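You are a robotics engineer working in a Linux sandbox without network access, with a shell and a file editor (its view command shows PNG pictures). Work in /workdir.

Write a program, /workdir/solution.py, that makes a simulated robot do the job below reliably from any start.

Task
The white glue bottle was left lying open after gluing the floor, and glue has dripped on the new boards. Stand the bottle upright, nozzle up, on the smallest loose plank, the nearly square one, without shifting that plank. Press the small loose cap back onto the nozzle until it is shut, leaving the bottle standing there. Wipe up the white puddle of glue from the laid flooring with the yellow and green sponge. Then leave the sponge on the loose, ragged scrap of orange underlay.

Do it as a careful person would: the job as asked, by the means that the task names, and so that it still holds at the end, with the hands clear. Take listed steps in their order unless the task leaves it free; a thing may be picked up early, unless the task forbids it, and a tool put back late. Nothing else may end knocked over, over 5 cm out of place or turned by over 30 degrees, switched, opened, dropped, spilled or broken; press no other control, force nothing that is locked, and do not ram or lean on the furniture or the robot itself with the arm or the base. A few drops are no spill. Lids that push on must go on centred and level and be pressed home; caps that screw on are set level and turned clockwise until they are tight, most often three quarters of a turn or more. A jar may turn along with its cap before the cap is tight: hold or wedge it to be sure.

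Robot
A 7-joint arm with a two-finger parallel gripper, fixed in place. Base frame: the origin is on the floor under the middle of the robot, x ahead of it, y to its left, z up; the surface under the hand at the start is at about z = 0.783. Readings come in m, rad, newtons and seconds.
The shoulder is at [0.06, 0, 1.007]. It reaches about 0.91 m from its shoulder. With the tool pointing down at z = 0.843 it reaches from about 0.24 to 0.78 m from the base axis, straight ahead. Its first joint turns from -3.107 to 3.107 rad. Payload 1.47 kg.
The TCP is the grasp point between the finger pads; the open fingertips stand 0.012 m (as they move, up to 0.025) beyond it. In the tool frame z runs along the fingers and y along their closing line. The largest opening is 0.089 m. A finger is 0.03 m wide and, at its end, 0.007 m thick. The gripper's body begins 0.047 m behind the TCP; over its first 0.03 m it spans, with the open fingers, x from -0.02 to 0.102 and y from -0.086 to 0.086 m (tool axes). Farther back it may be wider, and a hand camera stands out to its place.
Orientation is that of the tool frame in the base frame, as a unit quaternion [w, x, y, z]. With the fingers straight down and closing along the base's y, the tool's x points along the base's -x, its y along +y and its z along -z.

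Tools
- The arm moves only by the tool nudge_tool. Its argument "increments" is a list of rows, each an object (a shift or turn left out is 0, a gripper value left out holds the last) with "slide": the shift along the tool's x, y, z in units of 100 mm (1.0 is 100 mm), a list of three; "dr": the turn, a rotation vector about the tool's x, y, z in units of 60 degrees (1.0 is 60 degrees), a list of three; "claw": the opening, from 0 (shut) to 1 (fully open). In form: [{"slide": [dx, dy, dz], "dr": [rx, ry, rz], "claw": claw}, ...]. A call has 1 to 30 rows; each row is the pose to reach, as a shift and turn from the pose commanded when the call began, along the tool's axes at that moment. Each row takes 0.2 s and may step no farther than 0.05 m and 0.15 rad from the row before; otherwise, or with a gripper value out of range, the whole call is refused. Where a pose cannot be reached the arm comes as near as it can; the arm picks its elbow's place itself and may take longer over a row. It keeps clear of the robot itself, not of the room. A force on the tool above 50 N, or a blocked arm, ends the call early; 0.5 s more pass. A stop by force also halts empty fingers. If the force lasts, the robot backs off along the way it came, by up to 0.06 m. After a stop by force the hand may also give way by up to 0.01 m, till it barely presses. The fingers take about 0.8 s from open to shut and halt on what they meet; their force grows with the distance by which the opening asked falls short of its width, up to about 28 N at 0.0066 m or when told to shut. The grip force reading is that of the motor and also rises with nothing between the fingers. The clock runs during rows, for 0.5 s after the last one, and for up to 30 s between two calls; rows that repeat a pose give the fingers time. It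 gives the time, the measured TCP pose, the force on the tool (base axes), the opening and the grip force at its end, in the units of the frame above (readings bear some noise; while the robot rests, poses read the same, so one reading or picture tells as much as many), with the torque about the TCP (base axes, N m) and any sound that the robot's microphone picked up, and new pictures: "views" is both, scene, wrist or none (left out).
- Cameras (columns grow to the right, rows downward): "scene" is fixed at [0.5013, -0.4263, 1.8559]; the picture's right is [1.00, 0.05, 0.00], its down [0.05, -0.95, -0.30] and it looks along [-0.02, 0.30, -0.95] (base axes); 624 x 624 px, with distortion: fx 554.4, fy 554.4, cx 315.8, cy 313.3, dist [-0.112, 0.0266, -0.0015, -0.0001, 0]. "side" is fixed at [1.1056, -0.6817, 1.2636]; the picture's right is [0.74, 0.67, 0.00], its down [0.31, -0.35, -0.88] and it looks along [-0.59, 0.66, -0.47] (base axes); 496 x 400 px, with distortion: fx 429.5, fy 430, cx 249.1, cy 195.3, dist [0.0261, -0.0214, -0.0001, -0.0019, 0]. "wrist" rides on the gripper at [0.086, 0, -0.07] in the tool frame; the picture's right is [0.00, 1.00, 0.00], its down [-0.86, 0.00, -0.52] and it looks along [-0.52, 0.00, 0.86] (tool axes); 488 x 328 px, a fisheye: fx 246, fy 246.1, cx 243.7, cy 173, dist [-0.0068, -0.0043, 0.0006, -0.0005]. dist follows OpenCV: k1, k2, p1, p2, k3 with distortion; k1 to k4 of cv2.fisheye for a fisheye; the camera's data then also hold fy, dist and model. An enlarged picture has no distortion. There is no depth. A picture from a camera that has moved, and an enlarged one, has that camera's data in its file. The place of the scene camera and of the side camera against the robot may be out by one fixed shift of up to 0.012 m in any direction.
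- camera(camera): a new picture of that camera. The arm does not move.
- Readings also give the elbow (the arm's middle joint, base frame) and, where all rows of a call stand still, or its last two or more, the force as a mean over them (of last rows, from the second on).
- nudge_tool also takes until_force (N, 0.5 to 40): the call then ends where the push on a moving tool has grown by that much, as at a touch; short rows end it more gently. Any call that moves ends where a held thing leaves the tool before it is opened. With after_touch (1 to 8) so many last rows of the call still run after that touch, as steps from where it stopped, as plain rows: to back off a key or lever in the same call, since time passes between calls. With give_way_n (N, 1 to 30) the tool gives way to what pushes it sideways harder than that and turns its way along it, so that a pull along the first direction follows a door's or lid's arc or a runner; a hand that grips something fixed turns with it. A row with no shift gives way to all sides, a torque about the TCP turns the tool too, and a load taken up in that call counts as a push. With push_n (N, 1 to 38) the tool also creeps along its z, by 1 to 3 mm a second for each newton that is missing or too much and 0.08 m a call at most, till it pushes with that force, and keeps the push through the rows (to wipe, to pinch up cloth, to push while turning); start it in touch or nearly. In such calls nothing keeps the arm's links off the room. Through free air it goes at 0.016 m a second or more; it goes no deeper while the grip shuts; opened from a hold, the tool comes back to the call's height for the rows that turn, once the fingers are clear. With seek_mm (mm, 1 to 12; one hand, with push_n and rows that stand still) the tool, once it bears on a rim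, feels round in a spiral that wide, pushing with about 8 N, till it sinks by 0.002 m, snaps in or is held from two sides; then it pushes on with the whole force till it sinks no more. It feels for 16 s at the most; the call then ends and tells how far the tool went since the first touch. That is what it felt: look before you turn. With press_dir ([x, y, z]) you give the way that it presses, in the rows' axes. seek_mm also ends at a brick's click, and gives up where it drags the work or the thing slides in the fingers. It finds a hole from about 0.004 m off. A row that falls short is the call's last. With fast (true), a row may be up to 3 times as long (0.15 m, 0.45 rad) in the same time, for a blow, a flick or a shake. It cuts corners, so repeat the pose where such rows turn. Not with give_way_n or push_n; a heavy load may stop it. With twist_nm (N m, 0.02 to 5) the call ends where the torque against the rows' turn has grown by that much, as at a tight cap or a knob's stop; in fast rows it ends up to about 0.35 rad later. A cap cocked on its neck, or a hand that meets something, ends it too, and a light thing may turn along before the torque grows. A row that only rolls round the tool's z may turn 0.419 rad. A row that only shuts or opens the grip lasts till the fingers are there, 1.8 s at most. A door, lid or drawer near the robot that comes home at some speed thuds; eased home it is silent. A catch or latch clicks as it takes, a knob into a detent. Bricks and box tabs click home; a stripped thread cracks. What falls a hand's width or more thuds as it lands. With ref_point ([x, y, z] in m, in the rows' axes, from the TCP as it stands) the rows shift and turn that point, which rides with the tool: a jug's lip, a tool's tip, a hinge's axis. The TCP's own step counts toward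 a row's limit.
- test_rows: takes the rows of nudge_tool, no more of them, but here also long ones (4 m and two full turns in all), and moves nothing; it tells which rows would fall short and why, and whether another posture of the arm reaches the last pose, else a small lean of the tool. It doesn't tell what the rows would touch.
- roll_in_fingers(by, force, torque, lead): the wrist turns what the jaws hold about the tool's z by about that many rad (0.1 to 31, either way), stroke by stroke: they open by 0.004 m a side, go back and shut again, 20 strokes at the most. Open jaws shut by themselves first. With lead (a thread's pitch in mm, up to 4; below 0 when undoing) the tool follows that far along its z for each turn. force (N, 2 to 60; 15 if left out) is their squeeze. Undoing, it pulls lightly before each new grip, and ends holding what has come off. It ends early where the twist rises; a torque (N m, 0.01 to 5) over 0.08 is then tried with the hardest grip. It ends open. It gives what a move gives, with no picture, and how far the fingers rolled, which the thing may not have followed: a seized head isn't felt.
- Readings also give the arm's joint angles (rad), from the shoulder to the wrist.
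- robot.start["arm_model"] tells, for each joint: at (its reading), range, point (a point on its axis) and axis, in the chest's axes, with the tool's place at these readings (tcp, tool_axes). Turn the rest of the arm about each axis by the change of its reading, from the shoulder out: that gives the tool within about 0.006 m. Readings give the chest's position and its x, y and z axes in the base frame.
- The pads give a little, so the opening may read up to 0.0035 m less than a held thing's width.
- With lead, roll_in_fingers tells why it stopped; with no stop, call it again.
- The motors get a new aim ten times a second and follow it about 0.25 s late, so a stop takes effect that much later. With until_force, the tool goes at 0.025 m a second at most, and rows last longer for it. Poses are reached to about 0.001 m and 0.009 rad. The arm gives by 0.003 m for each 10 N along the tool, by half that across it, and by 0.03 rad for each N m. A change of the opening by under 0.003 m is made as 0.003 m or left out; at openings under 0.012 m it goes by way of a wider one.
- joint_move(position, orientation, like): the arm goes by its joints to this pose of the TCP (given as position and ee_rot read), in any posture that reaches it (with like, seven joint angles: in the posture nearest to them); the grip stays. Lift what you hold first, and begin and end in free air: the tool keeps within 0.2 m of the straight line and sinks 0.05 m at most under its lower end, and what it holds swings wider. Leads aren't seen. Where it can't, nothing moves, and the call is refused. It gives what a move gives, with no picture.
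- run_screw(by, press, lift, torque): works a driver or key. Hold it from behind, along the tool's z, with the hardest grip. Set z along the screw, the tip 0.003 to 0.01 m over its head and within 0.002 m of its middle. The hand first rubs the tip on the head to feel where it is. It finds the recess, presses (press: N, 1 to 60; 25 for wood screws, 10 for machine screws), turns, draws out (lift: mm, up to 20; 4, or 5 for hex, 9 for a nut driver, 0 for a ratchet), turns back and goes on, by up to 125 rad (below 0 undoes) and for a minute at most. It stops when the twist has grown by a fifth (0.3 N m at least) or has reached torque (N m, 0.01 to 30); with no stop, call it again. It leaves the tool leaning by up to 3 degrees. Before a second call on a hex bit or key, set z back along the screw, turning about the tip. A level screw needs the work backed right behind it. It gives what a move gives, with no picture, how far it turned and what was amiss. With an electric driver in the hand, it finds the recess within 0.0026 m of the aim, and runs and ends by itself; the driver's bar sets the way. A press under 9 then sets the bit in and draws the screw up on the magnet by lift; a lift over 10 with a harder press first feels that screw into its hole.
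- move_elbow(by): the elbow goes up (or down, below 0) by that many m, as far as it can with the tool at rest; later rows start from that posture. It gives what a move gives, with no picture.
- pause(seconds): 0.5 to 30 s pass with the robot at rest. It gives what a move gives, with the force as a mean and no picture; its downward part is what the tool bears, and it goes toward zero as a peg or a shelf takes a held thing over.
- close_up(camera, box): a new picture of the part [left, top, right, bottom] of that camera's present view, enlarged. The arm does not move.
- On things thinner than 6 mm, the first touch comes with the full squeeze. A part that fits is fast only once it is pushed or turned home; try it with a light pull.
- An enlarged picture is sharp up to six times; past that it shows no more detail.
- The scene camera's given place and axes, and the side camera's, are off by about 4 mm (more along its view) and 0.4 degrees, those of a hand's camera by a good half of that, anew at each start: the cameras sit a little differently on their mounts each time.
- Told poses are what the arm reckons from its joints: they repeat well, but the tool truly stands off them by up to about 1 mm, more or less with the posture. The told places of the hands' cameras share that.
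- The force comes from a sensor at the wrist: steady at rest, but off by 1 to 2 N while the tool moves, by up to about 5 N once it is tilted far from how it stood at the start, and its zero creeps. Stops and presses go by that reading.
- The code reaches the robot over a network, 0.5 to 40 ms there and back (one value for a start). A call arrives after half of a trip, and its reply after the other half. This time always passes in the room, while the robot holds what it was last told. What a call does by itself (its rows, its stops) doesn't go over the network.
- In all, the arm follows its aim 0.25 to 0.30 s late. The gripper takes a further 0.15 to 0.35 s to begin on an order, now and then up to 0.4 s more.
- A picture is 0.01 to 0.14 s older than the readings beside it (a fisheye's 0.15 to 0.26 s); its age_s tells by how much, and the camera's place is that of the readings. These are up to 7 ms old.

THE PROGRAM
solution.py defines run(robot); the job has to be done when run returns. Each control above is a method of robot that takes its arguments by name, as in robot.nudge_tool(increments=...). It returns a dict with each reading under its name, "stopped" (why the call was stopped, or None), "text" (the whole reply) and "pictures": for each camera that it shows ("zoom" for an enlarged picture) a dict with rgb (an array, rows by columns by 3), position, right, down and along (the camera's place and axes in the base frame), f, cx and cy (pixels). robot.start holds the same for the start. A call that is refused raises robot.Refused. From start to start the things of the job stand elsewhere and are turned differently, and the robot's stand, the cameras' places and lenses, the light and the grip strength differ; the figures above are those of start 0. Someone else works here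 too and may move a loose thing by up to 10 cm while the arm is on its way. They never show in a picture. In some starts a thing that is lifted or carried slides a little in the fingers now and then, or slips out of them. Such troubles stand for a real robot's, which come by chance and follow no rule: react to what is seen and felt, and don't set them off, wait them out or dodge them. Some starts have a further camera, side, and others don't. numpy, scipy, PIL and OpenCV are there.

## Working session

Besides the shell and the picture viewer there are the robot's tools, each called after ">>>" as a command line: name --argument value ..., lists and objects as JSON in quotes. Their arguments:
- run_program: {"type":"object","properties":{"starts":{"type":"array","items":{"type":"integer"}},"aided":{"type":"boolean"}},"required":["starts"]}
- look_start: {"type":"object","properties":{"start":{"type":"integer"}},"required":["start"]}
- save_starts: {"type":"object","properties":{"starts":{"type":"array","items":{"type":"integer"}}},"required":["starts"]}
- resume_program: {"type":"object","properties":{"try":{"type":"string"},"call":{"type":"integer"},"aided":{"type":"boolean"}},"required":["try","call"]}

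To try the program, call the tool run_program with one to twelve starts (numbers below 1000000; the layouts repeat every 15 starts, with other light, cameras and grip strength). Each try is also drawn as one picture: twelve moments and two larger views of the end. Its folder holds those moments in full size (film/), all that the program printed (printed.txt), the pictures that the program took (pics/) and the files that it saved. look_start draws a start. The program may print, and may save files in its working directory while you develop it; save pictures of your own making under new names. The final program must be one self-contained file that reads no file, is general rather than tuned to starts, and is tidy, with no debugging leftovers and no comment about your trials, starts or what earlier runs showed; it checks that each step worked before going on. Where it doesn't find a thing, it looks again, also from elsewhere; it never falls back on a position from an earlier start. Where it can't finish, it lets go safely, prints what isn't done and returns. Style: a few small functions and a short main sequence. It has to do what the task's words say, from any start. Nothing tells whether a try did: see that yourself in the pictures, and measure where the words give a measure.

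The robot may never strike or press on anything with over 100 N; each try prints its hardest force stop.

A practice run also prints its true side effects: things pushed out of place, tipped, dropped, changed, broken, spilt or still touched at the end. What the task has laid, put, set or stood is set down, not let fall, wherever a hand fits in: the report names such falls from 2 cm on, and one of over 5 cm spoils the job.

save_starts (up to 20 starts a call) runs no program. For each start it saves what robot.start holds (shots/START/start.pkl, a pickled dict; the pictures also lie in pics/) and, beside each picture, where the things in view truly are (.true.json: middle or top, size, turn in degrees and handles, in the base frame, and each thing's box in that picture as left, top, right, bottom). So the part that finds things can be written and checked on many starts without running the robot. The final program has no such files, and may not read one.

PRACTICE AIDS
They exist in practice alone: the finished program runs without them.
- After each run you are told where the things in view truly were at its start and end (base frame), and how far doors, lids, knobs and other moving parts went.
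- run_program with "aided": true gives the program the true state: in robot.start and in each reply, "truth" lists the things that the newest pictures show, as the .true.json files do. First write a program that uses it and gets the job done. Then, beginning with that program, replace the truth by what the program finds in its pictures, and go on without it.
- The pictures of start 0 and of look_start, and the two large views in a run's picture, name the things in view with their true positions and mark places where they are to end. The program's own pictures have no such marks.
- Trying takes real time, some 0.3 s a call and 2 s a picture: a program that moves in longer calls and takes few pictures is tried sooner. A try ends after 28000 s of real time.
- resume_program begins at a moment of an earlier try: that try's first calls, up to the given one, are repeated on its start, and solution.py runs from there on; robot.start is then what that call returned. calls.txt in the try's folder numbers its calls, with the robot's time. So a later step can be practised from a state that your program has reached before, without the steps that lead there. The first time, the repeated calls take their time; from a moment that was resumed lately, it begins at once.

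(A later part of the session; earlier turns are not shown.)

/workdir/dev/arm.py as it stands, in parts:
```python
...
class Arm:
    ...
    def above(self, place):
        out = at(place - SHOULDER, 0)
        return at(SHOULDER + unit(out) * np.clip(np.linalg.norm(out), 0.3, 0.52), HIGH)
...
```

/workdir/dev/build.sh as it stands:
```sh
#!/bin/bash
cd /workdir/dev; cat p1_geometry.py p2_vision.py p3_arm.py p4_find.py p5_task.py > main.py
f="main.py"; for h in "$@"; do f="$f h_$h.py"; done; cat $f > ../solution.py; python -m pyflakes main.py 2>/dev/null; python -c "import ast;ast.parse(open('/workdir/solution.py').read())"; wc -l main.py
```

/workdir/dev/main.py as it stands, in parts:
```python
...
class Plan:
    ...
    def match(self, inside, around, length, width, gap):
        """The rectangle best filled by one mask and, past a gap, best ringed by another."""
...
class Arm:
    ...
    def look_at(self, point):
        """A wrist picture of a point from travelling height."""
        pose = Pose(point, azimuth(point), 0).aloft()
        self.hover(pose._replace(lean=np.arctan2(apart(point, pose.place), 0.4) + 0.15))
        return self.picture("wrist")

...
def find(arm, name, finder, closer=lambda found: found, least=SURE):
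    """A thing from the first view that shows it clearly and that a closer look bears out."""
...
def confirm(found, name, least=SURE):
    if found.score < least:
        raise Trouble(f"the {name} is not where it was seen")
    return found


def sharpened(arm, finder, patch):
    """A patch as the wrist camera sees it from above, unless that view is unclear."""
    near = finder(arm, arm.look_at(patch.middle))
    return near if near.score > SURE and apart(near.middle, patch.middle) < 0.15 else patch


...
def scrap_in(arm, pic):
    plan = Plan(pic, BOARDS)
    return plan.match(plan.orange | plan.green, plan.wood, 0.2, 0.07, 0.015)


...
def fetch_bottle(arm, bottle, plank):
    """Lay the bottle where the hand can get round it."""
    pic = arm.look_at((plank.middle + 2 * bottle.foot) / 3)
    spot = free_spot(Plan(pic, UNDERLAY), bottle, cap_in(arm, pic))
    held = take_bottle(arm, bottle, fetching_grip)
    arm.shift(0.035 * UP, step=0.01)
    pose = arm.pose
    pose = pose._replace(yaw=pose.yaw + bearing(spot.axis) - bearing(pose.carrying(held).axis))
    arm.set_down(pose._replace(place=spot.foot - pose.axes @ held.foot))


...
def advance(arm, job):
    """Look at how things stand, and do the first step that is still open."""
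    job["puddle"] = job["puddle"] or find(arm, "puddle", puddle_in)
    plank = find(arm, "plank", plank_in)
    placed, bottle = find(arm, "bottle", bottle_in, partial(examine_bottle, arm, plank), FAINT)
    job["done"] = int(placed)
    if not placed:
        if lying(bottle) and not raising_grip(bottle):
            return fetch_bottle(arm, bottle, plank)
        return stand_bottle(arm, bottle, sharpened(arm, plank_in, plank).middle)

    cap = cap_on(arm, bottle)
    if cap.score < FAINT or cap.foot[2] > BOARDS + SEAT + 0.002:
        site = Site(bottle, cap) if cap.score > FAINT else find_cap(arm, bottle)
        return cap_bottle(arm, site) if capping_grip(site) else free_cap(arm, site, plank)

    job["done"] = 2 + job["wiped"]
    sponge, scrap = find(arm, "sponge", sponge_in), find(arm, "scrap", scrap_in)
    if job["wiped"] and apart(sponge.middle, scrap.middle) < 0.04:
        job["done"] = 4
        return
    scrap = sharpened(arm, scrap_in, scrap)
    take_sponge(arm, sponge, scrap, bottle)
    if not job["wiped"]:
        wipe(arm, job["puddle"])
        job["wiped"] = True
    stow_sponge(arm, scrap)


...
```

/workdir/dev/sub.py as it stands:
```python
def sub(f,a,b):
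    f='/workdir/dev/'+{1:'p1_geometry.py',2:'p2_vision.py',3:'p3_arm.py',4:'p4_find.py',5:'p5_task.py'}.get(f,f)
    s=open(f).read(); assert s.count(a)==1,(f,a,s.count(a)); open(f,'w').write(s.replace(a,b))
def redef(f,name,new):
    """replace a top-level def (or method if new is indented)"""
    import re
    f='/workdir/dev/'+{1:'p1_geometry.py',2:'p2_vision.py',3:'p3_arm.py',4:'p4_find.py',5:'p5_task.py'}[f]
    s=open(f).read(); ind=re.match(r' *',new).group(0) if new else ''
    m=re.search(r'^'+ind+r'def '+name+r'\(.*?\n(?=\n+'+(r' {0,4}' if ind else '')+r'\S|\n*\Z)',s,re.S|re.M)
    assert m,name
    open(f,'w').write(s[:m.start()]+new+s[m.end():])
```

```bash
cd /workdir/dev; python - <<'E'
from sub import *
redef(4,'sharpened','''def find_near(arm, name, finder):
    """A flat thing as the wrist camera sees it from above."""
    return find(arm, name, finder, lambda patch: confirm(finder(arm, arm.look_at(patch.middle)), name))
''')
sub(4,'plan.match(plan.orange | plan.green, plan.wood','plan.match(plan.orange | plan.green | plan.yellow, plan.wood')
sub(5,'''find(arm, "puddle", puddle_in)''','''find(arm, "puddle", puddle_in, least=0.8)''')
sub(5,'''plank = find(arm, "plank", plank_in)''','''plank = find_near(arm, "plank", plank_in)''')
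sub(5,'''sharpened(arm, plank_in, plank).middle''','''plank.middle''')
sub(5,'''find(arm, "sponge", sponge_in), find(arm, "scrap", scrap_in)''','''find_near(arm, "sponge", sponge_in), find_near(arm, "scrap", scrap_in)''')
sub(5,'''    scrap = sharpened(arm, scrap_in, scrap)
''','')
E
grep -n sharpened p*.py h_*.py; ./build.sh log; sed -n '/^def advance/,$p' main.py
```

```text
1088 main.py
def advance(arm, job):
    """Look at how things stand, and do the first step that is still open."""
    job["puddle"] = job["puddle"] or find(arm, "puddle", puddle_in, least=0.8)
    plank = find_near(arm, "plank", plank_in)
    placed, bottle = find(arm, "bottle", bottle_in, partial(examine_bottle, arm, plank), FAINT)
    job["done"] = int(placed)
    if not placed:
        if lying(bottle) and not raising_grip(bottle):
            return fetch_bottle(arm, bottle, plank)
        return stand_bottle(arm, bottle, plank.middle)

    cap = cap_on(arm, bottle)
    if cap.score < FAINT or cap.foot[2] > BOARDS + SEAT + 0.002:
        site = Site(bottle, cap) if cap.score > FAINT else find_cap(arm, bottle)
        return cap_bottle(arm, site) if capping_grip(site) else free_cap(arm, site, plank)

    job["done"] = 2 + job["wiped"]
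    sponge, scrap = find_near(arm, "sponge", sponge_in), find_near(arm, "scrap", scrap_in)
    if job["wiped"] and apart(sponge.middle, scrap.middle) < 0.04:
        job["done"] = 4
        return
    take_sponge(arm, sponge, scrap, bottle)
    if not job["wiped"]:
        wipe(arm, job["puddle"])
        job["wiped"] = True
    stow_sponge(arm, scrap)


def run(robot):
    arm, job = Arm(robot), {"done": 0, "puddle": None, "wiped": False}
    for _ in range(ROUNDS):
        try:
            advance(arm, job)
        except (Trouble, robot.Refused) as trouble:
            print("Looking again:", trouble)
            arm.let_go()
        if job["done"] == len(STEPS):
            print("The job is done.")
            return
    print("Not done:", "; ".join(STEPS[job["done"]:]))
```

>>> run_program --starts '[3024,2015,171,3032,116,131,125,133]' --aided true

```text
start 3024: the program ran to its end; ended at 665 s after 430 calls; force stops 0; side effects: none; picture: runs/042_start3024/film.png
truly, at the start (base frame, m): floor glue bottle middle [0.75, 0.428, 0.813], turned -73.0 degrees; short plank middle [0.378, 0.387, 0.79], turned 0.0 degrees; sponge middle [0.361, 0.233, 0.814]; underlay scrap middle [0.772, -0.169, 0.799], turned -161.0 degrees; nozzle cap middle [0.58, 0.25, 0.796], turned -90.0 degrees
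truly, at the end (base frame, m): floor glue bottle middle [0.381, 0.385, 0.917], turned -125.0 degrees; short plank middle [0.378, 0.388, 0.79], turned 0.0 degrees; sponge middle [0.795, -0.164, 0.817]; underlay scrap middle [0.772, -0.169, 0.799], turned -161.0 degrees
The job is done.
real 888s

start 2015: the program ran to its end; ended at 551 s after 371 calls; force stops 0; side effects: none; picture: runs/042_start2015/film.png
truly, at the start (base frame, m): floor glue bottle middle [0.7, 0.278, 0.813], turned -73.0 degrees; short plank middle [0.328, 0.237, 0.79], turned 0.0 degrees; sponge middle [0.274, 0.077, 0.814]; underlay scrap middle [0.641, -0.357, 0.799], turned -130.0 degrees; nozzle cap middle [0.53, 0.1, 0.796], turned -90.0 degrees
truly, at the end (base frame, m): floor glue bottle middle [0.329, 0.241, 0.917], turned -138.0 degrees; short plank middle [0.328, 0.237, 0.79], turned 0.0 degrees; sponge middle [0.649, -0.344, 0.817]; underlay scrap middle [0.641, -0.357, 0.799], turned -130.0 degrees
Looking again: the fingers lost their hold
The job is done.
real 747s

start 171: the program ran to its end; ended at 516 s after 330 calls; force stops 0; side effects: none; picture: runs/042_start171/film.png
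truly, at the start (base frame, m): floor glue bottle middle [0.75, 0.328, 0.813], turned -73.0 degrees; short plank middle [0.378, 0.287, 0.79], turned 0.0 degrees; sponge middle [0.314, 0.132, 0.814]; underlay scrap middle [0.768, -0.265, 0.799], turned -32.0 degrees
truly, at the end (base frame, m): floor glue bottle middle [0.378, 0.289, 0.917], turned -135.0 degrees; short plank middle [0.378, 0.287, 0.79], turned 0.0 degrees; sponge middle [0.757, -0.255, 0.817]; underlay scrap middle [0.769, -0.265, 0.799], turned -32.0 degrees
The job is done.
real 753s

start 3032: the program ran to its end; ended at 546 s after 350 calls; force stops 0; side effects: none; picture: runs/042_start3032/film.png
truly, at the start (base frame, m): floor glue bottle middle [0.75, 0.128, 0.813], turned -73.0 degrees; short plank middle [0.378, 0.087, 0.79], turned 0.0 degrees; sponge middle [0.403, -0.135, 0.814]; underlay scrap middle [0.706, -0.488, 0.799], turned -46.0 degrees; nozzle cap middle [0.58, -0.05, 0.796], turned -90.0 degrees
truly, at the end (base frame, m): floor glue bottle middle [0.379, 0.088, 0.917], turned 30.0 degrees; short plank middle [0.378, 0.087, 0.79], turned 0.0 degrees; sponge middle [0.698, -0.479, 0.817]; underlay scrap middle [0.706, -0.488, 0.799], turned -46.0 degrees
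The job is done.
real 787s

start 116: the program ran to its end; ended at 574 s after 370 calls; force stops 0; side effects: none; picture: runs/042_start116/film.png
truly, at the start (base frame, m): floor glue bottle middle [0.7, 0.078, 0.813], turned -73.0 degrees; short plank middle [0.328, 0.037, 0.79], turned 0.0 degrees; sponge middle [0.337, -0.115, 0.814]; underlay scrap middle [0.57, -0.579, 0.799], turned -101.0 degrees; nozzle cap middle [0.53, -0.1, 0.796], turned -90.0 degrees
truly, at the end (base frame, m): floor glue bottle middle [0.33, 0.043, 0.917], turned 41.0 degrees; short plank middle [0.328, 0.037, 0.79], turned 0.0 degrees; sponge middle [0.574, -0.565, 0.817]; underlay scrap middle [0.57, -0.579, 0.799], turned -101.0 degrees
Looking again: the fingers lost their hold
Looking again: the fingers lost their hold
The job is done.
real 837s

start 131: the program ran to its end; ended at 542 s after 356 calls; force stops 0; side effects: none; picture: runs/042_start131/film.png
truly, at the start (base frame, m): floor glue bottle middle [0.7, 0.078, 0.813], turned -73.0 degrees; short plank middle [0.328, 0.037, 0.79], turned 0.0 degrees; sponge middle [0.337, -0.115, 0.814]; underlay scrap middle [0.57, -0.579, 0.799], turned -101.0 degrees; nozzle cap middle [0.53, -0.1, 0.796], turned -90.0 degrees
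truly, at the end (base frame, m): floor glue bottle middle [0.327, 0.04, 0.917], turned 22.0 degrees; short plank middle [0.328, 0.037, 0.79], turned 0.0 degrees; sponge middle [0.574, -0.565, 0.817]; underlay scrap middle [0.57, -0.579, 0.799], turned -101.0 degrees
Looking again: the fingers lost their hold
The job is done.
real 771s

start 125: the program ran to its end; ended at 536 s after 349 calls; force stops 0; side effects: none; picture: runs/042_start125/film.png
truly, at the start (base frame, m): floor glue bottle middle [0.7, 0.278, 0.813], turned -73.0 degrees; short plank middle [0.328, 0.237, 0.79], turned 0.0 degrees; sponge middle [0.274, 0.077, 0.814]; underlay scrap middle [0.641, -0.357, 0.799], turned -130.0 degrees; nozzle cap middle [0.53, 0.1, 0.796], turned -90.0 degrees; full plank middle [0.651, 0.483, 0.805], turned -83.0 degrees; full plank middle [0.647, 0.474, 0.79], turned -84.0 degrees; full plank middle [0.655, 0.492, 0.82], turned -82.0 degrees
truly, at the end (base frame, m): floor glue bottle middle [0.329, 0.238, 0.917], turned -129.0 degrees; short plank middle [0.328, 0.237, 0.79], turned 0.0 degrees; sponge middle [0.65, -0.347, 0.817]; underlay scrap middle [0.641, -0.357, 0.799], turned -130.0 degrees
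Looking again: the fingers lost their hold
The job is done.
real 696s

start 133: the program ran to its end; ended at 588 s after 368 calls; force stops 0; side effects: none; picture: runs/042_start133/film.png
truly, at the start (base frame, m): floor glue bottle middle [0.75, 0.078, 0.813], turned -73.0 degrees; short plank middle [0.378, 0.037, 0.79], turned 0.0 degrees; sponge middle [0.38, -0.146, 0.814]; underlay scrap middle [0.663, -0.438, 0.799], turned 173.0 degrees; nozzle cap middle [0.58, -0.1, 0.796], turned -90.0 degrees
truly, at the end (base frame, m): floor glue bottle middle [0.38, 0.042, 0.917], turned 21.0 degrees; short plank middle [0.378, 0.037, 0.79], turned 0.0 degrees; sponge middle [0.685, -0.444, 0.817]; underlay scrap middle [0.663, -0.438, 0.799], turned 173.0 degrees; nozzle cap middle [0.38, 0.042, 1.028], turned -49.0 degrees
The job is done.
real 895s
```

```bash
cd /workdir/dev; ./build.sh; wc -l ../solution.py; awk 'length>120' ../solution.py | head; grep -n "log(" ../solution.py | head
```

```text
1088 main.py
1088 ../solution.py
```

```bash
cd /workdir; sed -n 1,420p solution.py
```

```text
"""Stand the glue bottle on the short plank, cap it, wipe up the glue and put the sponge away."""
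from collections import namedtuple
from contextlib import suppress
from functools import partial
from itertools import cycle, product
from operator import attrgetter

import cv2
import numpy as np
from scipy import ndimage
from scipy.spatial.transform import Rotation

FLAT, UP = np.eye(3)[:2], np.eye(3)[2]
SHOULDER = np.array([0.06, 0.0, 1.007])
UNDERLAY, BOARDS = 0.783, 0.798  # heights of the two working levels
HIGH = 1.13  # a hand at this height clears the standing bottle
REACH = 0.635  # how far from the shoulder the bottle can be raised about its foot
ROUNDS = 15  # steps and second tries allowed for the whole job
DROP = 15  # the size of a single drop of glue, in cells of 2 by 2 mm
GREY = np.array([1.05, 1.0, 0.94])  # the tint of the concrete floor in daylight
OPEN = 0.089  # the widest opening
FAINT, CLEAR, SURE = 0.36, 0.5, 0.62  # scores from which a thing is glimpsed, seen, and beyond doubt
TIP = 0.025  # how far nearly shut fingers reach beyond the TCP
WAIST, SEAT, NOZZLE = 0.125, 0.217, 0.238  # from the bottle's foot: grip, shut cap's mouth, tip

# Outlines of the round things: (distance along the axis from the foot, radius).
BOTTLE = np.array([(0, 0), (0, .028), (.003, .0305), (.1685, .0305), (.1755, .0285), (.186, .018),
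                   (.1867, .0195), (.2057, .0195), (.2057, .0113), (.2065, .0113), (.2095, .0083),
                   (.2143, .007), (.238, .0028), (.238, 0)])
NECK = np.vstack([(.15, .0305), BOTTLE[3:-3], (.2095, 0)])
CAP = np.array([(0, 0), (0, .007), (0, .0085), (.003, .0085), (.0036, .0074), (.025, .0062),
                (.027, .004), (.027, 0)])
# Edges of one fully open finger in the tool frame.
FINGER = np.array([[(.014, .0465, .011), (.014, .0505, .011)], [(.011, .0444, .0098), (-.011, .0444, .0098)],
                   [(-.0141, .0444, .007), (-.0141, .0444, -.015)], [(.015, .0522, .008), (.015, .0522, -.002)]])
# Balls (x, y, z, radius) that enclose the hand in the tool frame.
HAND = np.array([(0, 0, .015, .018), (0, .04, -.01, .02), (0, -.04, -.01, .02), (0, .062, -.06, .026),
                 (0, -.062, -.06, .026), (.073, .015, -.07, .03), (.073, -.015, -.07, .03), (0, 0, -.11, .05),
                 (0, 0, -.17, .05), (0, 0, -.24, .06)])

Patch = namedtuple("Patch", "score middle yaw")
Solid = namedtuple("Solid", "score foot axis")
Site = namedtuple("Site", "bottle cap kerbs", defaults=[np.empty((0, 3))])  # the loose cap and what hems it in


class Trouble(Exception):
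    """A step went wrong; another try may mend it."""


class Blocked(Trouble):
    """A finger has come down on something beside the thing to be gripped."""


# ---------------------------------------------------------------- geometry

def norm(v):
    return np.linalg.norm(v, axis=-1)


def unit(v):
    return v / norm(v)[..., None]


def at(point, z):
    return np.array([point[0], point[1], z])


def apart(a, b):
    return norm((a - b)[..., :2])


def heading(angle):
    return np.stack([np.cos(angle), np.sin(angle), np.zeros_like(angle)], -1)


def bearing(v):
    return np.arctan2(v[1], v[0])


def wrap(angle):
    return (angle + np.pi) % (2 * np.pi) - np.pi


def azimuth(point):
    return bearing(point - SHOULDER)


def standing(thing):
    return thing.axis[2] > 0.9


def lying(thing):
    return abs(thing.axis[2]) < 0.5


def core(cap):
    return cap.foot + CAP[-1, 0] / 2 * cap.axis


def best(found, enough=1):
    """The thing with the highest score, or the first that scores enough."""
    top = Solid(0, None, None)
    for thing in found:
        if thing.score > enough:
            return thing
        top = max(top, thing, key=lambda one: one.score)
    return top


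class Pose(namedtuple("Pose", "place yaw lean")):
    """A pose of the hand: its camera faces `yaw`, and the fingers lean that way from straight down."""

    @property
    def axes(self):
        out, cos, sin = heading(self.yaw), np.cos(self.lean), np.sin(self.lean)
        return np.column_stack([cos * out + sin * UP, (out[1], -out[0], 0), sin * out - cos * UP])

    @property
    def roll(self):
        """About the angle of the arm's last joint."""
        return wrap(azimuth(self.place) - self.yaw)

    @property
    def spare(self):
        """How much farther the arm could stretch."""
        fingers = self.axes[:, 2]
        span = self.place - 0.247 * fingers - SHOULDER
        return 0.649 - np.hypot(span @ fingers, norm(span - span @ fingers * fingers) - 0.076)

    def moved(self, shift):
        return self._replace(place=self.place + shift)

    def back(self, distance):
        return self.moved(-distance * self.axes[:, 2])

    def aloft(self):
        """The nearest pose at travelling height that the arm can reach."""
        pose = self._replace(place=at(self.place, HIGH))
        while pose.spare < 0.03:
            pose = pose.moved(-0.01 * heading(azimuth(pose.place)))
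        return pose

    def reachable(self):
        wrist = self.back(0.247).place
        return (abs(self.roll) < 2.8 and apart(wrist, SHOULDER) > 0.17
                and min(self.spare, self.back(0.07).spare) > 0.02)

    def room(self, bottle):
        """The gap between the standing bottle and the hand, with the wrist joint behind it."""
        joint = self.back(0.247).place - 0.076 * heading(azimuth(self.place))
        centres = np.vstack([self.place + HAND[:, :3] @ self.axes.T, joint])
        heights = np.arange(0, 0.25, 0.01)
        aside = apart(centres, bottle.foot)[:, None] - np.interp(heights, *BOTTLE[1:-1].T)
        return np.min(np.hypot(aside.clip(0), centres[:, 2:] - bottle.foot[2] - heights).T - [*HAND[:, 3], 0.055])

    def holding(self, solid):
        """A thing's pose in the tool frame."""
        return solid._replace(foot=(solid.foot - self.place) @ self.axes, axis=solid.axis @ self.axes)

    def carrying(self, held):
        """The base-frame pose of a thing given in the tool frame."""
        return held._replace(foot=self.place + self.axes @ held.foot, axis=self.axes @ held.axis)


def peeking(point, yaw, lean):
    """A pose from which the wrist camera sees a point past the held sponge."""
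    pose = Pose(point, yaw, lean)
    return pose.moved(-pose.axes @ (0.066, 0, 0.3))


def upright(held, foot, roll):
    """The pose of the hand that brings a held thing upright with its foot at a point."""
    pose = Pose(foot, azimuth(foot) - roll, np.arctan2(held.axis[0], -held.axis[2]))
    return pose.moved(-pose.axes @ held.foot)


# ---------------------------------------------------------------- pictures

def project(pic, points):
    """Pixels (column, row) of base-frame points; far outside for those out of the lens's field."""
    d = points - pic["position"]
    x, y, z = d @ pic["right"], d @ pic["down"], d @ pic["along"]
    k = pic.get("dist")
    if pic.get("model") == "fisheye":
        r = np.hypot(x, y) + 1e-12
        t = np.arctan2(r, z)
        scale = t * np.polyval([*k[::-1], 1], t * t) / r
        a, b, seen = x * scale, y * scale, t < 1.0
    else:
        a, b = x / np.maximum(z, 1e-6), y / np.maximum(z, 1e-6)
        r2 = a * a + b * b
        seen = r2 < 1.5
        if k is not None:
            g = np.polyval([k[4], k[1], k[0], 1], r2)
            a, b = (a * g + 2 * k[2] * a * b + k[3] * (r2 + 2 * a * a),
                    b * g + 2 * k[3] * a * b + k[2] * (r2 + 2 * b * b))
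    pixels = np.stack([pic["cx"] + pic["f"] * a, pic["cy"] + pic.get("fy", pic["f"]) * b], -1)
    return np.where(seen[..., None], pixels, -1e4).astype(np.float32)


def colour_cast(pic):
    """The camera's gain for each colour, from the grey things in its picture."""
    pixels = cv2.blur(pic["rgb"], (5, 5)).reshape(-1, 3)
    pixels = pixels[(pixels.min(1) > 60) & (pixels.max(1) < 240)]
    tints, cast = pixels / pixels[:, 1:2] / GREY, np.ones(3)
    for width in (0.22, 0.15, 0.1):
        cast = np.median(np.vstack([cast, tints[np.all(abs(tints / cast - 1) < width, 1)]]), 0)
    return cast.astype(np.float32)


def share(mask, window):
    """How much of a window, centred on each cell in turn, the mask fills."""
    return cv2.filter2D(mask.astype(np.float32), -1, window / window.sum(), borderType=cv2.BORDER_CONSTANT)


class Plan:
    """A picture redrawn to scale from above at height z, with its colours sorted."""

    def __init__(self, pic, z, middle=(0.55, 0.0), reach=(0.5, 0.8), cell=0.003):
        x, y = (np.arange(m - r, m + r, cell) for m, r in zip(middle, np.resize(reach, 2)))
        self.cell = cell
        self.points = np.stack([*np.meshgrid(x, y), np.full((len(y), len(x)), z)], -1)
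        rgb = cv2.remap(pic["rgb"] / pic["cast"], project(pic, self.points), None, cv2.INTER_LINEAR)
        r, g, b = np.moveaxis(cv2.GaussianBlur(rgb, (0, 0), 0.7) + 1, -1, 0)
        self.seen = r > 5
        light = np.median(r[self.seen]) if self.seen.any() else 255
        self.green = (g > 1.2 * r) & (g > 1.15 * b) & (g > 20)
        self.yellow = (2 * g - r - b > 0.2 * r + 5) & (b < 0.6 * g) & ~self.green
        self.drab = (g > 0.82 * r) & (g > 0.4 * light) & (b > 0.6 * g) & ~self.green
        self.pale = self.drab & (g > 0.7 * light)
        glaring = (r * pic["cast"][0] > 251) & (g * pic["cast"][1] < 215) & (b > 0.62 * g)
        self.orange = (r - 2 * g + b > 0.08 * r + 16) | glaring
        self.wood = (g < 0.82 * r) & (r > 50) & ~self.orange
        self.tint = np.where(self.seen, g / r, 0)
        self.paleness = np.clip((self.tint - 0.65) / 0.25, 0, 1) * np.clip(g / light - 0.2, 0, 0.7) / 0.7

    def match(self, inside, around, length, width, gap):
        """The rectangle best filled by one mask and, past a gap, best ringed by another."""
        half = int((np.hypot(length, width) / 2 + gap + 0.025) / self.cell)
        x, y = np.meshgrid(*2 * [np.arange(-half, half + 1) * self.cell])
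        yaws, scores = np.radians(np.arange(0, 180, 5)), []
        for yaw in yaws:
            beyond = np.maximum(abs(x * np.cos(yaw) + y * np.sin(yaw)) - length / 2,
                                abs(y * np.cos(yaw) - x * np.sin(yaw)) - width / 2)
            ring = (beyond > gap) & (beyond < gap + 0.015)
            scores.append(share(inside, beyond < 0) * share(around, ring))
        scores = np.array(scores)
        peak = self.points.reshape(-1, 3)[scores.max(0).argmax()]
        turns, rows, columns = np.nonzero((scores > scores.max() - 0.01) & (apart(self.points, peak) < 0.03))
        return Patch(scores.max(), self.points[rows, columns].mean(0), np.angle(np.exp(2j * yaws[turns]).sum()) / 2)

    def blobs(self):
        """The larger colourless shapes that lie on the work."""
        labels, count = ndimage.label(ndimage.binary_opening(self.drab, iterations=int(0.014 / self.cell)))
        for part in (self.points[labels == n] for n in range(1, count + 1)):
            middle = part.mean(0)
            if (0.001 < len(part) * self.cell ** 2 < 0.03
                    and (self.wood | self.orange)[apart(self.points, middle) < 0.15].mean() > 0.45):
                yield Patch(0.7, middle, bearing(np.linalg.svd(part - middle, full_matrices=False)[2][0]))

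    def spots(self, image, length, blur):
        """What stands out of an image once all that is longer than `length` is taken away."""
        half, streaks = int(length / 2 / self.cell), 0
        for step in heading(np.radians(np.arange(0, 180, 10)))[:, :2] * half:
            line = cv2.line(np.zeros((2 * half + 1,) * 2, np.uint8),
                            *(np.rint(half + side * step).astype(int) for side in (1, -1)), 1)
            streaks = np.maximum(streaks, cv2.morphologyEx(image, cv2.MORPH_OPEN, line))
        return cv2.GaussianBlur(image - streaks, (0, 0), blur / self.cell)

    def smears(self, within):
        """Where the boards are whiter than the wood round about."""
        boards = within & self.seen & ~ndimage.binary_dilation(self.orange, iterations=int(0.008 / self.cell))
        return self.spots(np.where(boards, self.tint, np.median(self.tint[within])), 0.11, 0.001) > 0.065

    def specks(self, count):
        """The most striking small pale spots on the work."""
        half = int(0.022 / self.cell)
        score = self.spots(self.paleness, 0.044, 0.004)
        score *= ndimage.uniform_filter((self.wood | self.orange) * 1.0, 4 * half) > 0.5
        peaks = (score == ndimage.maximum_filter(score, half)) & (score > 0.08)
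        return self.points[peaks][np.argsort(-score[peaks])[:count]]


def balance(shape):
    """How far from its foot the middle of a round thing's outline lies."""
    along = np.linspace(shape[0, 0], shape[-1, 0])
    return np.average(along, weights=np.interp(along, *shape.T))


def outline(shape, eye, foot, axis):
    """Points, cross directions and visibility of the edges of a round thing, for many poses."""
    foot, axis = foot[:, None], axis[:, None]
    high = np.sum((eye - foot) * axis, -1)
    aside = eye - foot - high[..., None] * axis
    far, front = norm(aside), unit(aside)
    steps = np.diff(shape, axis=0)
    slopes, ends = np.arctan2(-steps[:, 1], steps[:, 0]), np.r_[0, np.cumsum(norm(steps))]
    pitch = ends[-1] / 40

    along = np.arange(pitch / 2, ends[-1], pitch).repeat(2)
    sides = np.column_stack([np.interp(along, ends, column) for column in shape.T])
    slope = slopes[np.searchsorted(ends, along) - 1]
    grazing = (sides[:, 1] - np.tan(slope) * (high - sides[:, 0])) / far
    side_angles = np.arccos(grazing.clip(-1, 1)) * np.resize([1, -1], len(along))

    sharp = (np.diff(slopes) > 0.6) | (np.diff(slopes) == 0)
    counts = np.maximum(8, 2 * np.pi * shape[1:-1][sharp, 1] / pitch).astype(int)
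    rings = shape[1:-1][sharp].repeat(counts, 0)
    ring_angles = np.concatenate([(np.arange(n) + 0.5) * 2 * np.pi / n for n in counts])

    s, r = np.vstack([sides, rings]).T
    angle = np.hstack([side_angles, np.tile(ring_angles, (len(foot), 1))])
    out = np.cos(angle)[..., None] * front + np.sin(angle)[..., None] * np.cross(axis, front)
    points = foot + s[:, None] * axis + r[:, None] * out
    across = np.concatenate([np.cos(slope)[:, None] * out[:, :len(along)] + np.sin(slope)[:, None] * axis,
                             unit(np.cross(np.cross(axis, out), eye - points))[:, len(along):]], 1)
    visible = np.hstack([abs(grazing) < 1, np.ones((len(foot), len(rings)), bool)])
    for t in pitch * np.array([0.5, 2, 5, 10]) / np.hypot(high, far).mean():
        radius = np.hypot((1 - t) * r * np.cos(angle) + t * far, (1 - t) * r * np.sin(angle))
        visible &= radius > np.interp(s + t * (high - s), *shape.T) - 1e-5
    return points, across, visible


def contrast(pic, image, points, step):
    """The change of colour from one side of each point to the other; NaN outside the picture."""
    one, other = (cv2.remap(image, project(pic, points + side * step), None, cv2.INTER_LINEAR,
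                            borderValue=(np.nan,) * 3) for side in (1, -1))
    return norm(one - other)


def align(pic, edges, count, gaps):
    """A score, and the `count` parameters, each about -1 to 1, whose edges best match the picture."""
    rng = np.random.default_rng(0)
    top, cov = np.zeros(count), np.eye(count)
    pixel = norm(edges(top[None])[0].mean((0, 1)) - pic["position"]) / pic["f"]
    for gap in np.maximum(gaps, 1.2 * pixel):
        image = cv2.GaussianBlur(pic["rgb"], (0, 0), 0.6 * gap / pixel).astype(np.float32)
        for _ in range(5):
            trials = np.vstack([top, rng.multivariate_normal(top, cov, 30 * count).clip(-3, 3)])
            points, across, visible = edges(trials)
            change = contrast(pic, image, points, gap * across)
            merits = np.average(np.nan_to_num(change / (change + 25)), 1, (visible & (change >= 0)) + 0.01)
            elite = trials[np.argsort(0.003 * np.sum(trials ** 2, 1) - merits)[:3 * count]]
            top = elite[0]
            cov = 0.3 * cov + 0.7 * (elite - top).T @ (elite - top) / len(elite)
        cov = cov + np.eye(count) * (0.2 * gap / gaps[0]) ** 2
    points, across, visible = edges(top[None])
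    along = unit(np.cross(across, points - pic["position"]))
    edge, grain = (contrast(pic, image, points, gap * way) ** 2 for way in (across, along))
    return np.average(np.nan_to_num(edge / (edge + 16 * grain + 100), nan=0.3), weights=visible), top


def fit(pic, shape, guess, shifts, tilts, gaps):
    """The pose of a round thing near a guess, free to move by `shifts` and to swing by `tilts`."""
    half = balance(shape)

    def poses(values):
        axis = unit(guess.axis + values[:, len(shifts):] @ np.reshape(tilts, (-1, 3)))
        return guess.foot + half * (guess.axis - axis) + values[:, :len(shifts)] @ np.array(shifts), axis

    score, values = align(pic, lambda trials: outline(shape, pic["position"], *poses(trials)),
                          len(shifts) + len(tilts), gaps)
    return Solid(score, *(part[0] for part in poses(values[None])))


def resting(pic, shape, point, postures, gaps):
    """The round thing at rest on the line of sight through a point, trying each posture of its axis."""
    half = balance(shape)

    def settle(point, axis, level, gaps):
        z = level + np.max((half - shape[:, 0]) * axis[2] + shape[:, 1] * norm(axis[:2]))
        sight = point - pic["position"]
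        guess = Solid(0, point + sight * (z - point[2]) / sight[2] - half * axis, axis)
        tilts = [0.25 * np.cross(UP, axis)] if abs(axis[2]) < 0.5 else []
        return fit(pic, shape, guess, 2.5 * gaps[0] * FLAT, tilts, gaps)

    rough = best(settle(point, axis, (UNDERLAY + BOARDS) / 2, gaps[:-1]) for axis in postures)
    return best(settle(rough.foot + half * rough.axis, rough.axis, level, gaps[1:])
                for level in (UNDERLAY, BOARDS))


def mount_error(pic, place, axes):
    """A score, and how far the wrist camera is off its told place (tool axes), from the open fingers."""
    starts, ends = np.vstack([FINGER, FINGER * [1, -1, 1]]).swapaxes(0, 1) @ axes.T + place
    points = np.linspace(starts, ends, 8)
    across = unit(np.cross(ends - starts, points - pic["position"])).reshape(-1, 3)

    def edges(trials):
        return points.reshape(-1, 3) - 0.003 * trials[:, None], across, np.ones((len(trials), len(across)), bool)

    score, values = align(pic, edges, 3, [0.002, 0.001, 0.0005])
    return score, 0.003 * values @ axes


# ---------------------------------------------------------------- the arm

class Arm:
    """Moves that check themselves, and pictures corrected for colour and for the wrist camera's place."""

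    def __init__(self, robot):
        self.robot, self.state = robot, robot.start
        self.picked = None  # where the thing in the hand was taken from
        self.gape, self.width = OPEN, 0  # the opening before the grip, and the width of a rigid thing in it
        self.mount = 0.5, np.zeros(3)
        self.casts = {camera: colour_cast(pic) for camera, pic in robot.start["pictures"].items()}

    @property
    def place(self):
        return np.array(self.state["position"])

    @property
    def axes(self):
        return Rotation.from_quat(np.roll(self.state["ee_rot"], -1)).as_matrix()

    @property
    def pose(self):
        yaw = bearing(self.axes[:, 1]) + np.pi / 2
        return Pose(self.place, yaw, np.arctan2(heading(yaw) @ self.axes[:, 2], -self.axes[2, 2]))

    def go(self, goal, step=0.03, pivot=np.zeros(3), **options):
```

```bash
cd /workdir; sed -n 420,1088p solution.py | cut -c1-130 | head -340
```

```text
    def go(self, goal, step=0.03, pivot=np.zeros(3), **options):
        """Move so that the tool point `pivot` goes straight; tell whether a touch ended the move."""
        start = self.pose
        swing = wrap(goal.yaw - start.yaw)
        if abs(swing) > 0.3:
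            swing = azimuth(goal.place) - goal.roll - azimuth(start.place) + start.roll
        first, last = start.place + start.axes @ pivot, goal.place + goal.axes @ pivot
        count = int(max(norm(last - first) / step, np.hypot(swing, goal.lean - start.lean) / 0.09)) + 1
        path = [Pose(first + t * (last - first), start.yaw + t * swing, start.lean + t * (goal.lean - start.lean))
                for t in np.arange(1, count + 1) / count]
        for done in range(0, count, 30):
            rows = [{"slide": list((pose.place - pose.axes @ pivot - self.place) @ self.axes * 10),
                     "dr": list(Rotation.from_matrix(self.axes.T @ pose.axes).as_rotvec() / np.radians(60))}
                    for pose in path[done:done + 30]]
            self.state = self.robot.nudge_tool(increments=rows, **options)
            self.check_hold()
            if "as was asked" in (self.state["stopped"] or ""):
                return True
            if self.state["stopped"]:
                raise Trouble(self.state["stopped"])
        if norm(self.place - goal.place) > 0.015:
            raise Trouble("a pose was out of reach")
        return False

    def shift(self, shift, **options):
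        return self.go(self.pose.moved(shift), **options)

    def grip(self, opening):
        self.state = self.robot.nudge_tool(increments=[{"claw": opening / OPEN}])

    def check_hold(self):
        state = self.state
        if self.picked and ("left the tool" in (state["stopped"] or "")
                            or state["opening"] < self.width - 0.004 or state["grasp_force"] < 1.5):
            self.picked = None
            raise Trouble("the fingers lost their hold")

    def hover(self, pose):
        """Rise, and go over everything to travelling height above a pose."""
        goal = pose.aloft()
        if norm(goal.place - self.place) < 0.005 and np.allclose(goal.axes, self.axes, atol=0.03):
            return
        self.go(self.pose.aloft())
        self.go(self.pose._replace(lean=0).aloft())
        level = goal._replace(lean=0).aloft()
        try:
            self.state = self.robot.joint_move(
                position=list(level.place), like=[azimuth(level.place), 0, 0, 1.8, 0, 1.3, level.roll],
                orientation=list(np.roll(Rotation.from_matrix(level.axes).as_quat(), 1)))
        except self.robot.Refused:
            self.go(level)
        self.go(goal)

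    def approach(self, pose, distance):
        """Come to a distance before a pose: directly if it is near, otherwise over the top."""
        goal = pose.back(distance)
        if norm(goal.place - self.place) > 0.05 or not np.allclose(goal.axes, self.axes, atol=0.3):
            self.hover(goal)
        self.go(goal)

    def take(self, pose, narrowest, widest, gape=OPEN, squeeze=0):
        """Reach in to a pose, close the fingers and check the width of what they hold."""
        self.gape = gape
        self.grip(gape)
        if self.go(pose, until_force=5):
            if norm(self.place - pose.place) > 0.008:
                raise Blocked("something is in the way of the fingers")
            self.go(self.pose.back(0.001))
        self.grip(squeeze)
        if not narrowest < self.state["opening"] < widest:
            raise Trouble("the fingers did not close on the thing")
        self.picked, self.width = self.pose, 0 if squeeze else self.state["opening"]
        self.check_hold()

    def release(self):
        """Open the fingers as far as they were before the grip, draw back and open them fully."""
        self.picked = None
        self.grip(self.gape)
        if self.place[2] < HIGH - 0.02:
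            self.go(self.pose.back(0.1 if self.pose.back(0.1).spare > 0.01 else 0.05))
        self.gape = OPEN
        self.grip(OPEN)

    def set_down(self, pose, depth=0.008):
        """Lower the held thing from above until it touches, at most `depth` below a pose, and let go."""
        self.go(pose._replace(place=at(pose.place, self.place[2])), step=0.02)
        if not self.go(pose.moved(-depth * UP), step=0.004, until_force=4):
            raise Trouble("there was nothing to set the thing on")
        self.release()

    def let_go(self):
        """Put back whatever is held, and draw the hand clear."""
        if self.picked:
            with suppress(Trouble, self.robot.Refused):
                self.shift(0.04 * UP)
                self.set_down(self.picked, 0.03)
        with suppress(Trouble, self.robot.Refused):
            self.release()
            self.go(self.pose.aloft())

    def picture(self, camera):
        pic = self.robot.camera(camera=camera)["pictures"][camera]
        if camera == "wrist" and self.state["opening"] > OPEN - 0.001:
            self.mount = max(self.mount, mount_error(pic, self.place, self.axes), key=lambda m: m[0])
        return self.corrected(pic, camera)

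    def corrected(self, pic, camera):
        error = self.axes @ self.mount[1] if camera == "wrist" else 0
        return {**pic, "position": pic["position"] + error, "camera": camera, "cast": self.casts[camera]}

    def zoom(self, pic, point, radius):
        """An enlargement round a point, from the camera that has just taken `pic`."""
        size = np.array(pic["rgb"].shape[1::-1])
        half = np.clip(pic["f"] * radius / norm(point - pic["position"]), 20, size.min() / 2 - 1)
        centre = np.clip(project(pic, point), half, size - half)
        reply = self.robot.close_up(camera=pic["camera"], box=[int(v) for v in (*centre - half, *centre + half)])
        return self.corrected(reply["pictures"]["zoom"], pic["camera"])

    def look_at(self, point):
        """A wrist picture of a point from travelling height."""
        pose = Pose(point, azimuth(point), 0).aloft()
        self.hover(pose._replace(lean=np.arctan2(apart(point, pose.place), 0.4) + 0.15))
        return self.picture("wrist")

    def views(self):
        """Pictures of the whole work: from above with the arm out of the way, then from the hand."""
        for side in np.array([1.4, -1.4]) * (1 if self.place[1] > 0 else -1):
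            self.hover(Pose(SHOULDER + 0.33 * heading(side), side, 0))
            yield self.picture("scene")
        for reach, angle in [(0.4, 0.6), (0.4, -0.4), (0.65, -0.6), (0.65, 0.0), (0.65, 0.6)]:
            yield self.look_at(SHOULDER + reach * heading(angle))


# ---------------------------------------------------------------- finding things

def find(arm, name, finder, closer=lambda found: found, least=SURE):
    """A thing from the first view that shows it clearly and that a closer look bears out."""
    for pic in arm.views():
        found = finder(arm, pic)
        if found.score > least:
            with suppress(Trouble):
                return closer(found)
    raise Trouble(f"the {name} is nowhere to be seen")


def confirm(found, name, least=SURE):
    if found.score < least:
        raise Trouble(f"the {name} is not where it was seen")
    return found


def find_near(arm, name, finder):
    """A flat thing as the wrist camera sees it from above."""
    return find(arm, name, finder, lambda patch: confirm(finder(arm, arm.look_at(patch.middle)), name))


def plank_in(arm, pic):
    plan = Plan(pic, BOARDS)
    return plan.match(plan.wood | plan.drab, plan.orange, 0.15, 0.112, 0.004)


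def puddle_in(arm, pic):
    plan = Plan(pic, BOARDS)
    return plan.match(plan.pale, plan.wood, 0.05, 0.035, 0.022)


def scrap_in(arm, pic):
    plan = Plan(pic, BOARDS)
    return plan.match(plan.orange | plan.green | plan.yellow, plan.wood, 0.2, 0.07, 0.015)


def sponge_in(arm, pic):
    """The sponge by its green face, or by its yellow one if it has turned over."""
    def face(colour):
        rough = Plan(pic, BOARDS + 0.03)
        middle = rough.match(colour(rough), ~colour(rough), 0.09, 0.062, 0).middle
        plan = Plan(pic, BOARDS + 0.03, middle[:2], 0.1, 0.001)
        return plan.match(colour(plan), ~colour(plan), 0.09, 0.062, 0)

    return best(map(face, map(attrgetter, ("green", "yellow"))), 0.7)


def bottle_in(arm, pic):
    """The bottle, standing or lying: tried at long pale shapes, on the plank, and at other shapes."""
    plan = Plan(pic, BOARDS + 0.03)
    masks = (plan.pale & (plan.tint > tint) for tint in (0.82, 0.88, 0.93))
    leads = [plan.match(mask, ~mask & plan.seen, 0.2, 0.05, 0.01) for mask in masks]
    leads += [Patch(0.8, plank_in(arm, pic).middle + balance(BOTTLE) * UP, 0.0), *plan.blobs()]
    return best((resting(arm.zoom(pic, middle, 0.18), BOTTLE, middle, [UP, heading(yaw), -heading(yaw)],
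                         [0.006, 0.003, 0.0015])
                 for _, middle, yaw in sorted(leads, key=lambda lead: -lead.score)), SURE)


def cap_in(arm, pic, **area):
    """The loose cap, standing, upside down or lying."""
    postures = [UP, -UP, *unit(heading(np.arange(8) * np.pi / 4) - 0.08 * UP)]
    return best((resting(arm.zoom(pic, point, 0.04), CAP, point, postures, [0.002, 0.001, 0.0004])
                 for point in Plan(pic, BOARDS, **area).specks(2 if area else 10)), SURE)


def kerbs_in(pic, cap):
    """Points on top of what rises from the underlay round a cap that rests on it."""
    low, high = (Plan(pic, z, cap.foot[:2], 0.07, 0.001) for z in (UNDERLAY, BOARDS))
    raised = ndimage.binary_opening(~(low.orange | high.orange), np.ones((21, 21)))
    return high.points[raised & (core(cap)[2] < BOARDS + 0.003)]


def bottle_near(pic, bottle):
    """The bottle's exact pose from a near view; a lying one may be propped up, or the other way round."""
    if standing(bottle):
        return confirm(fit(pic, BOTTLE, bottle, 0.001 * FLAT, [], [0.002, 0.001]), "bottle", FAINT)
    middle, way = bottle.foot + balance(BOTTLE) * bottle.axis, heading(bearing(bottle.axis))
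    shifts, tilts = np.vstack([FLAT, unit(middle - pic["position"])]), np.array([5 * np.cross(UP, way), 2 * UP])
    axes = unit(np.array([side * way + rise * UP for side, rise in product((1, -1), (0, 0.17, -0.17))]))
    guesses = (Solid(0, middle - balance(BOTTLE) * axis, axis) for axis in axes)
    return confirm(best(fit(pic, BOTTLE, guess, slack * shifts, slack * tilts, np.geomspace(slack, 0.001, 4))
                        for guess in guesses for slack in (0.003, 0.008)), "bottle", CLEAR)


def bottle_in_hand(arm, held):
    """The held bottle's pose in the tool frame, allowing for a sideways slide and a swing."""
    pose = arm.pose
    bottle, out = pose.carrying(held), heading(pose.yaw)
    seen = fit(arm.picture("wrist"), BOTTLE, bottle, [0.01 * out], [0.08 * out], [0.006, 0.003, 0.001])
    return pose.holding(seen) if seen.score > 0.33 else held


def neck_near(arm, bottle, ways=FLAT):
    """The standing bottle's exact place, as far as it may vary in two ways, from its shoulder and collar."""
    pic = arm.zoom(arm.picture("wrist"), bottle.foot + 0.2 * UP, 0.05)
    return confirm(fit(pic, NECK, bottle, 0.004 * ways, [], [0.003, 0.001, 0.0005]), "nozzle", FAINT)


def cap_on(arm, bottle):
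    """The best fit of the cap on the nozzle."""
    seat = Solid(0, bottle.foot + SEAT * UP, UP)
    pic = arm.zoom(arm.picture("wrist"), seat.foot + 0.01 * UP, 0.03)
    return fit(pic, CAP, seat, np.diag([0.0005, 0.0005, 0.0015]), [], [0.001, 0.0004])


def cap_in_hand(arm, held):
    """The held cap's pose in the tool frame, allowing for a slide downwards and a swing."""
    pose = arm.pose
    cap, across = pose.carrying(held), pose.axes[:, 1]
    pic = arm.zoom(arm.picture("wrist"), core(cap), 0.025)
    cap = fit(pic, CAP, cap, [0.003 * UP, 0.0005 * across],
              [0.04 * np.cross(across, cap.axis), 0.01 * across], [0.001, 0.0005, 0.0003])
    return pose.holding(cap)


# ---------------------------------------------------------------- the bottle

def first_reachable(poses):
    return next((pose for pose in poses if pose.reachable()), None)


def needed(pose, name):
    if pose is None:
        raise Trouble(f"the {name} is out of reach")
    return pose


def raising_grip(bottle):
    """A grip from which the bottle can be set upright, if the arm reaches one."""
    waist, grips = bottle.foot + WAIST * bottle.axis, []
    if standing(bottle):
        grips = [Pose(waist, azimuth(waist) - roll, -1.19) for roll in (1.48, -1.48, 1.1, -1.1)]
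    elif apart(bottle.foot, SHOULDER) < REACH:
        grips = [Pose(waist, bearing(-bottle.axis), lean) for lean in (0.38, 0.3, 0.21)]
    return first_reachable(grip.back(-0.002) for grip in grips)


def fetching_grip(bottle):
    """A grip at the lying bottle's balance point, leaning outwards and askew if the reach asks for it."""
    middle = bottle.foot + 0.09 * bottle.axis
    yaws = sorted([bearing(bottle.axis), bearing(-bottle.axis)], key=lambda yaw: abs(wrap(azimuth(middle) - yaw)))
    return first_reachable(Pose(middle, yaw + askew, lean).back(-0.002)
                           for askew, yaw, lean in product((0, 0.3, -0.3), yaws, np.arange(0, 0.7, 0.08)))


def roll_clear(arm, pic):
    """Draw the lying bottle, between the open fingers, sideways to where the underlay is barest."""
    way = max(arm.axes[:, 1], -arm.axes[:, 1],
              key=lambda way: Plan(pic, BOARDS, (arm.place + 0.075 * way)[:2], 0.04).orange.mean())
    arm.shift(0.002 * UP)
    arm.shift(0.042 * way, step=0.002, until_force=12)


def take_bottle(arm, bottle, gripper):
    """Approach, look again from near and grip; gives the bottle's pose in the tool frame."""
    distance = 0.1 if standing(bottle) else 0.07
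    arm.approach(needed(gripper(bottle), "bottle"), distance)
    pic = arm.picture("wrist")
    bottle = bottle_near(pic, bottle)
    grip = needed(gripper(bottle), "bottle")
    arm.approach(grip, distance - 0.01)
    try:
        arm.take(grip, 0.054, 0.065)
    except Blocked:
        if lying(bottle):
            roll_clear(arm, pic)
        raise
    return arm.pose.holding(bottle)


def free_spot(plan, bottle, cap):
    """The roomiest pose on the bare underlay from which the lying bottle can be raised."""
    taken = ndimage.binary_opening(~plan.orange, iterations=3)
    for s in np.arange(0, NOZZLE, 0.01):
        taken &= apart(plan.points, bottle.foot + s * bottle.axis) > 0.055
    if cap.score > CLEAR:
        taken |= apart(plan.points, cap.foot) < 0.02
    room = ndimage.distance_transform_edt(~taken) * plan.cell
    feet = plan.points[(room > 0.02) & (apart(plan.points, SHOULDER) < REACH - 0.01)][::3]
    cells, spots = (feet - plan.points[0, 0]) / plan.cell, []
    for swing in np.radians(np.arange(-60, 61, 10)):
        axis = heading(bearing(bottle.axis) + swing)
        margins = [ndimage.map_coordinates(room, (cells + s * axis / plan.cell).T[1::-1], order=0) - r
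                   for s, r in [(0.01, 0.04), (0.06, 0.03), (WAIST, 0.055), (0.18, 0.025), (NOZZLE, 0.005)]]
        spots += [Solid(margin - 0.005 * abs(swing), at(foot, UNDERLAY + 0.0305), axis)
                  for margin, foot in zip(np.min(margins, 0), feet) if margin > 0]
    for spot in sorted(spots, key=lambda spot: -spot.score):
        grip = raising_grip(spot)
        if grip and grip.spare > 0.05 and abs(grip.roll) < 2.6:
            return spot
    raise Trouble("there is no room to raise the bottle")


def fetch_bottle(arm, bottle, plank):
    """Lay the bottle where the hand can get round it."""
    pic = arm.look_at((plank.middle + 2 * bottle.foot) / 3)
    spot = free_spot(Plan(pic, UNDERLAY), bottle, cap_in(arm, pic))
    held = take_bottle(arm, bottle, fetching_grip)
    arm.shift(0.035 * UP, step=0.01)
    pose = arm.pose
    pose = pose._replace(yaw=pose.yaw + bearing(spot.axis) - bearing(pose.carrying(held).axis))
    arm.set_down(pose._replace(place=spot.foot - pose.axes @ held.foot))


def carry(arm, goal):
```

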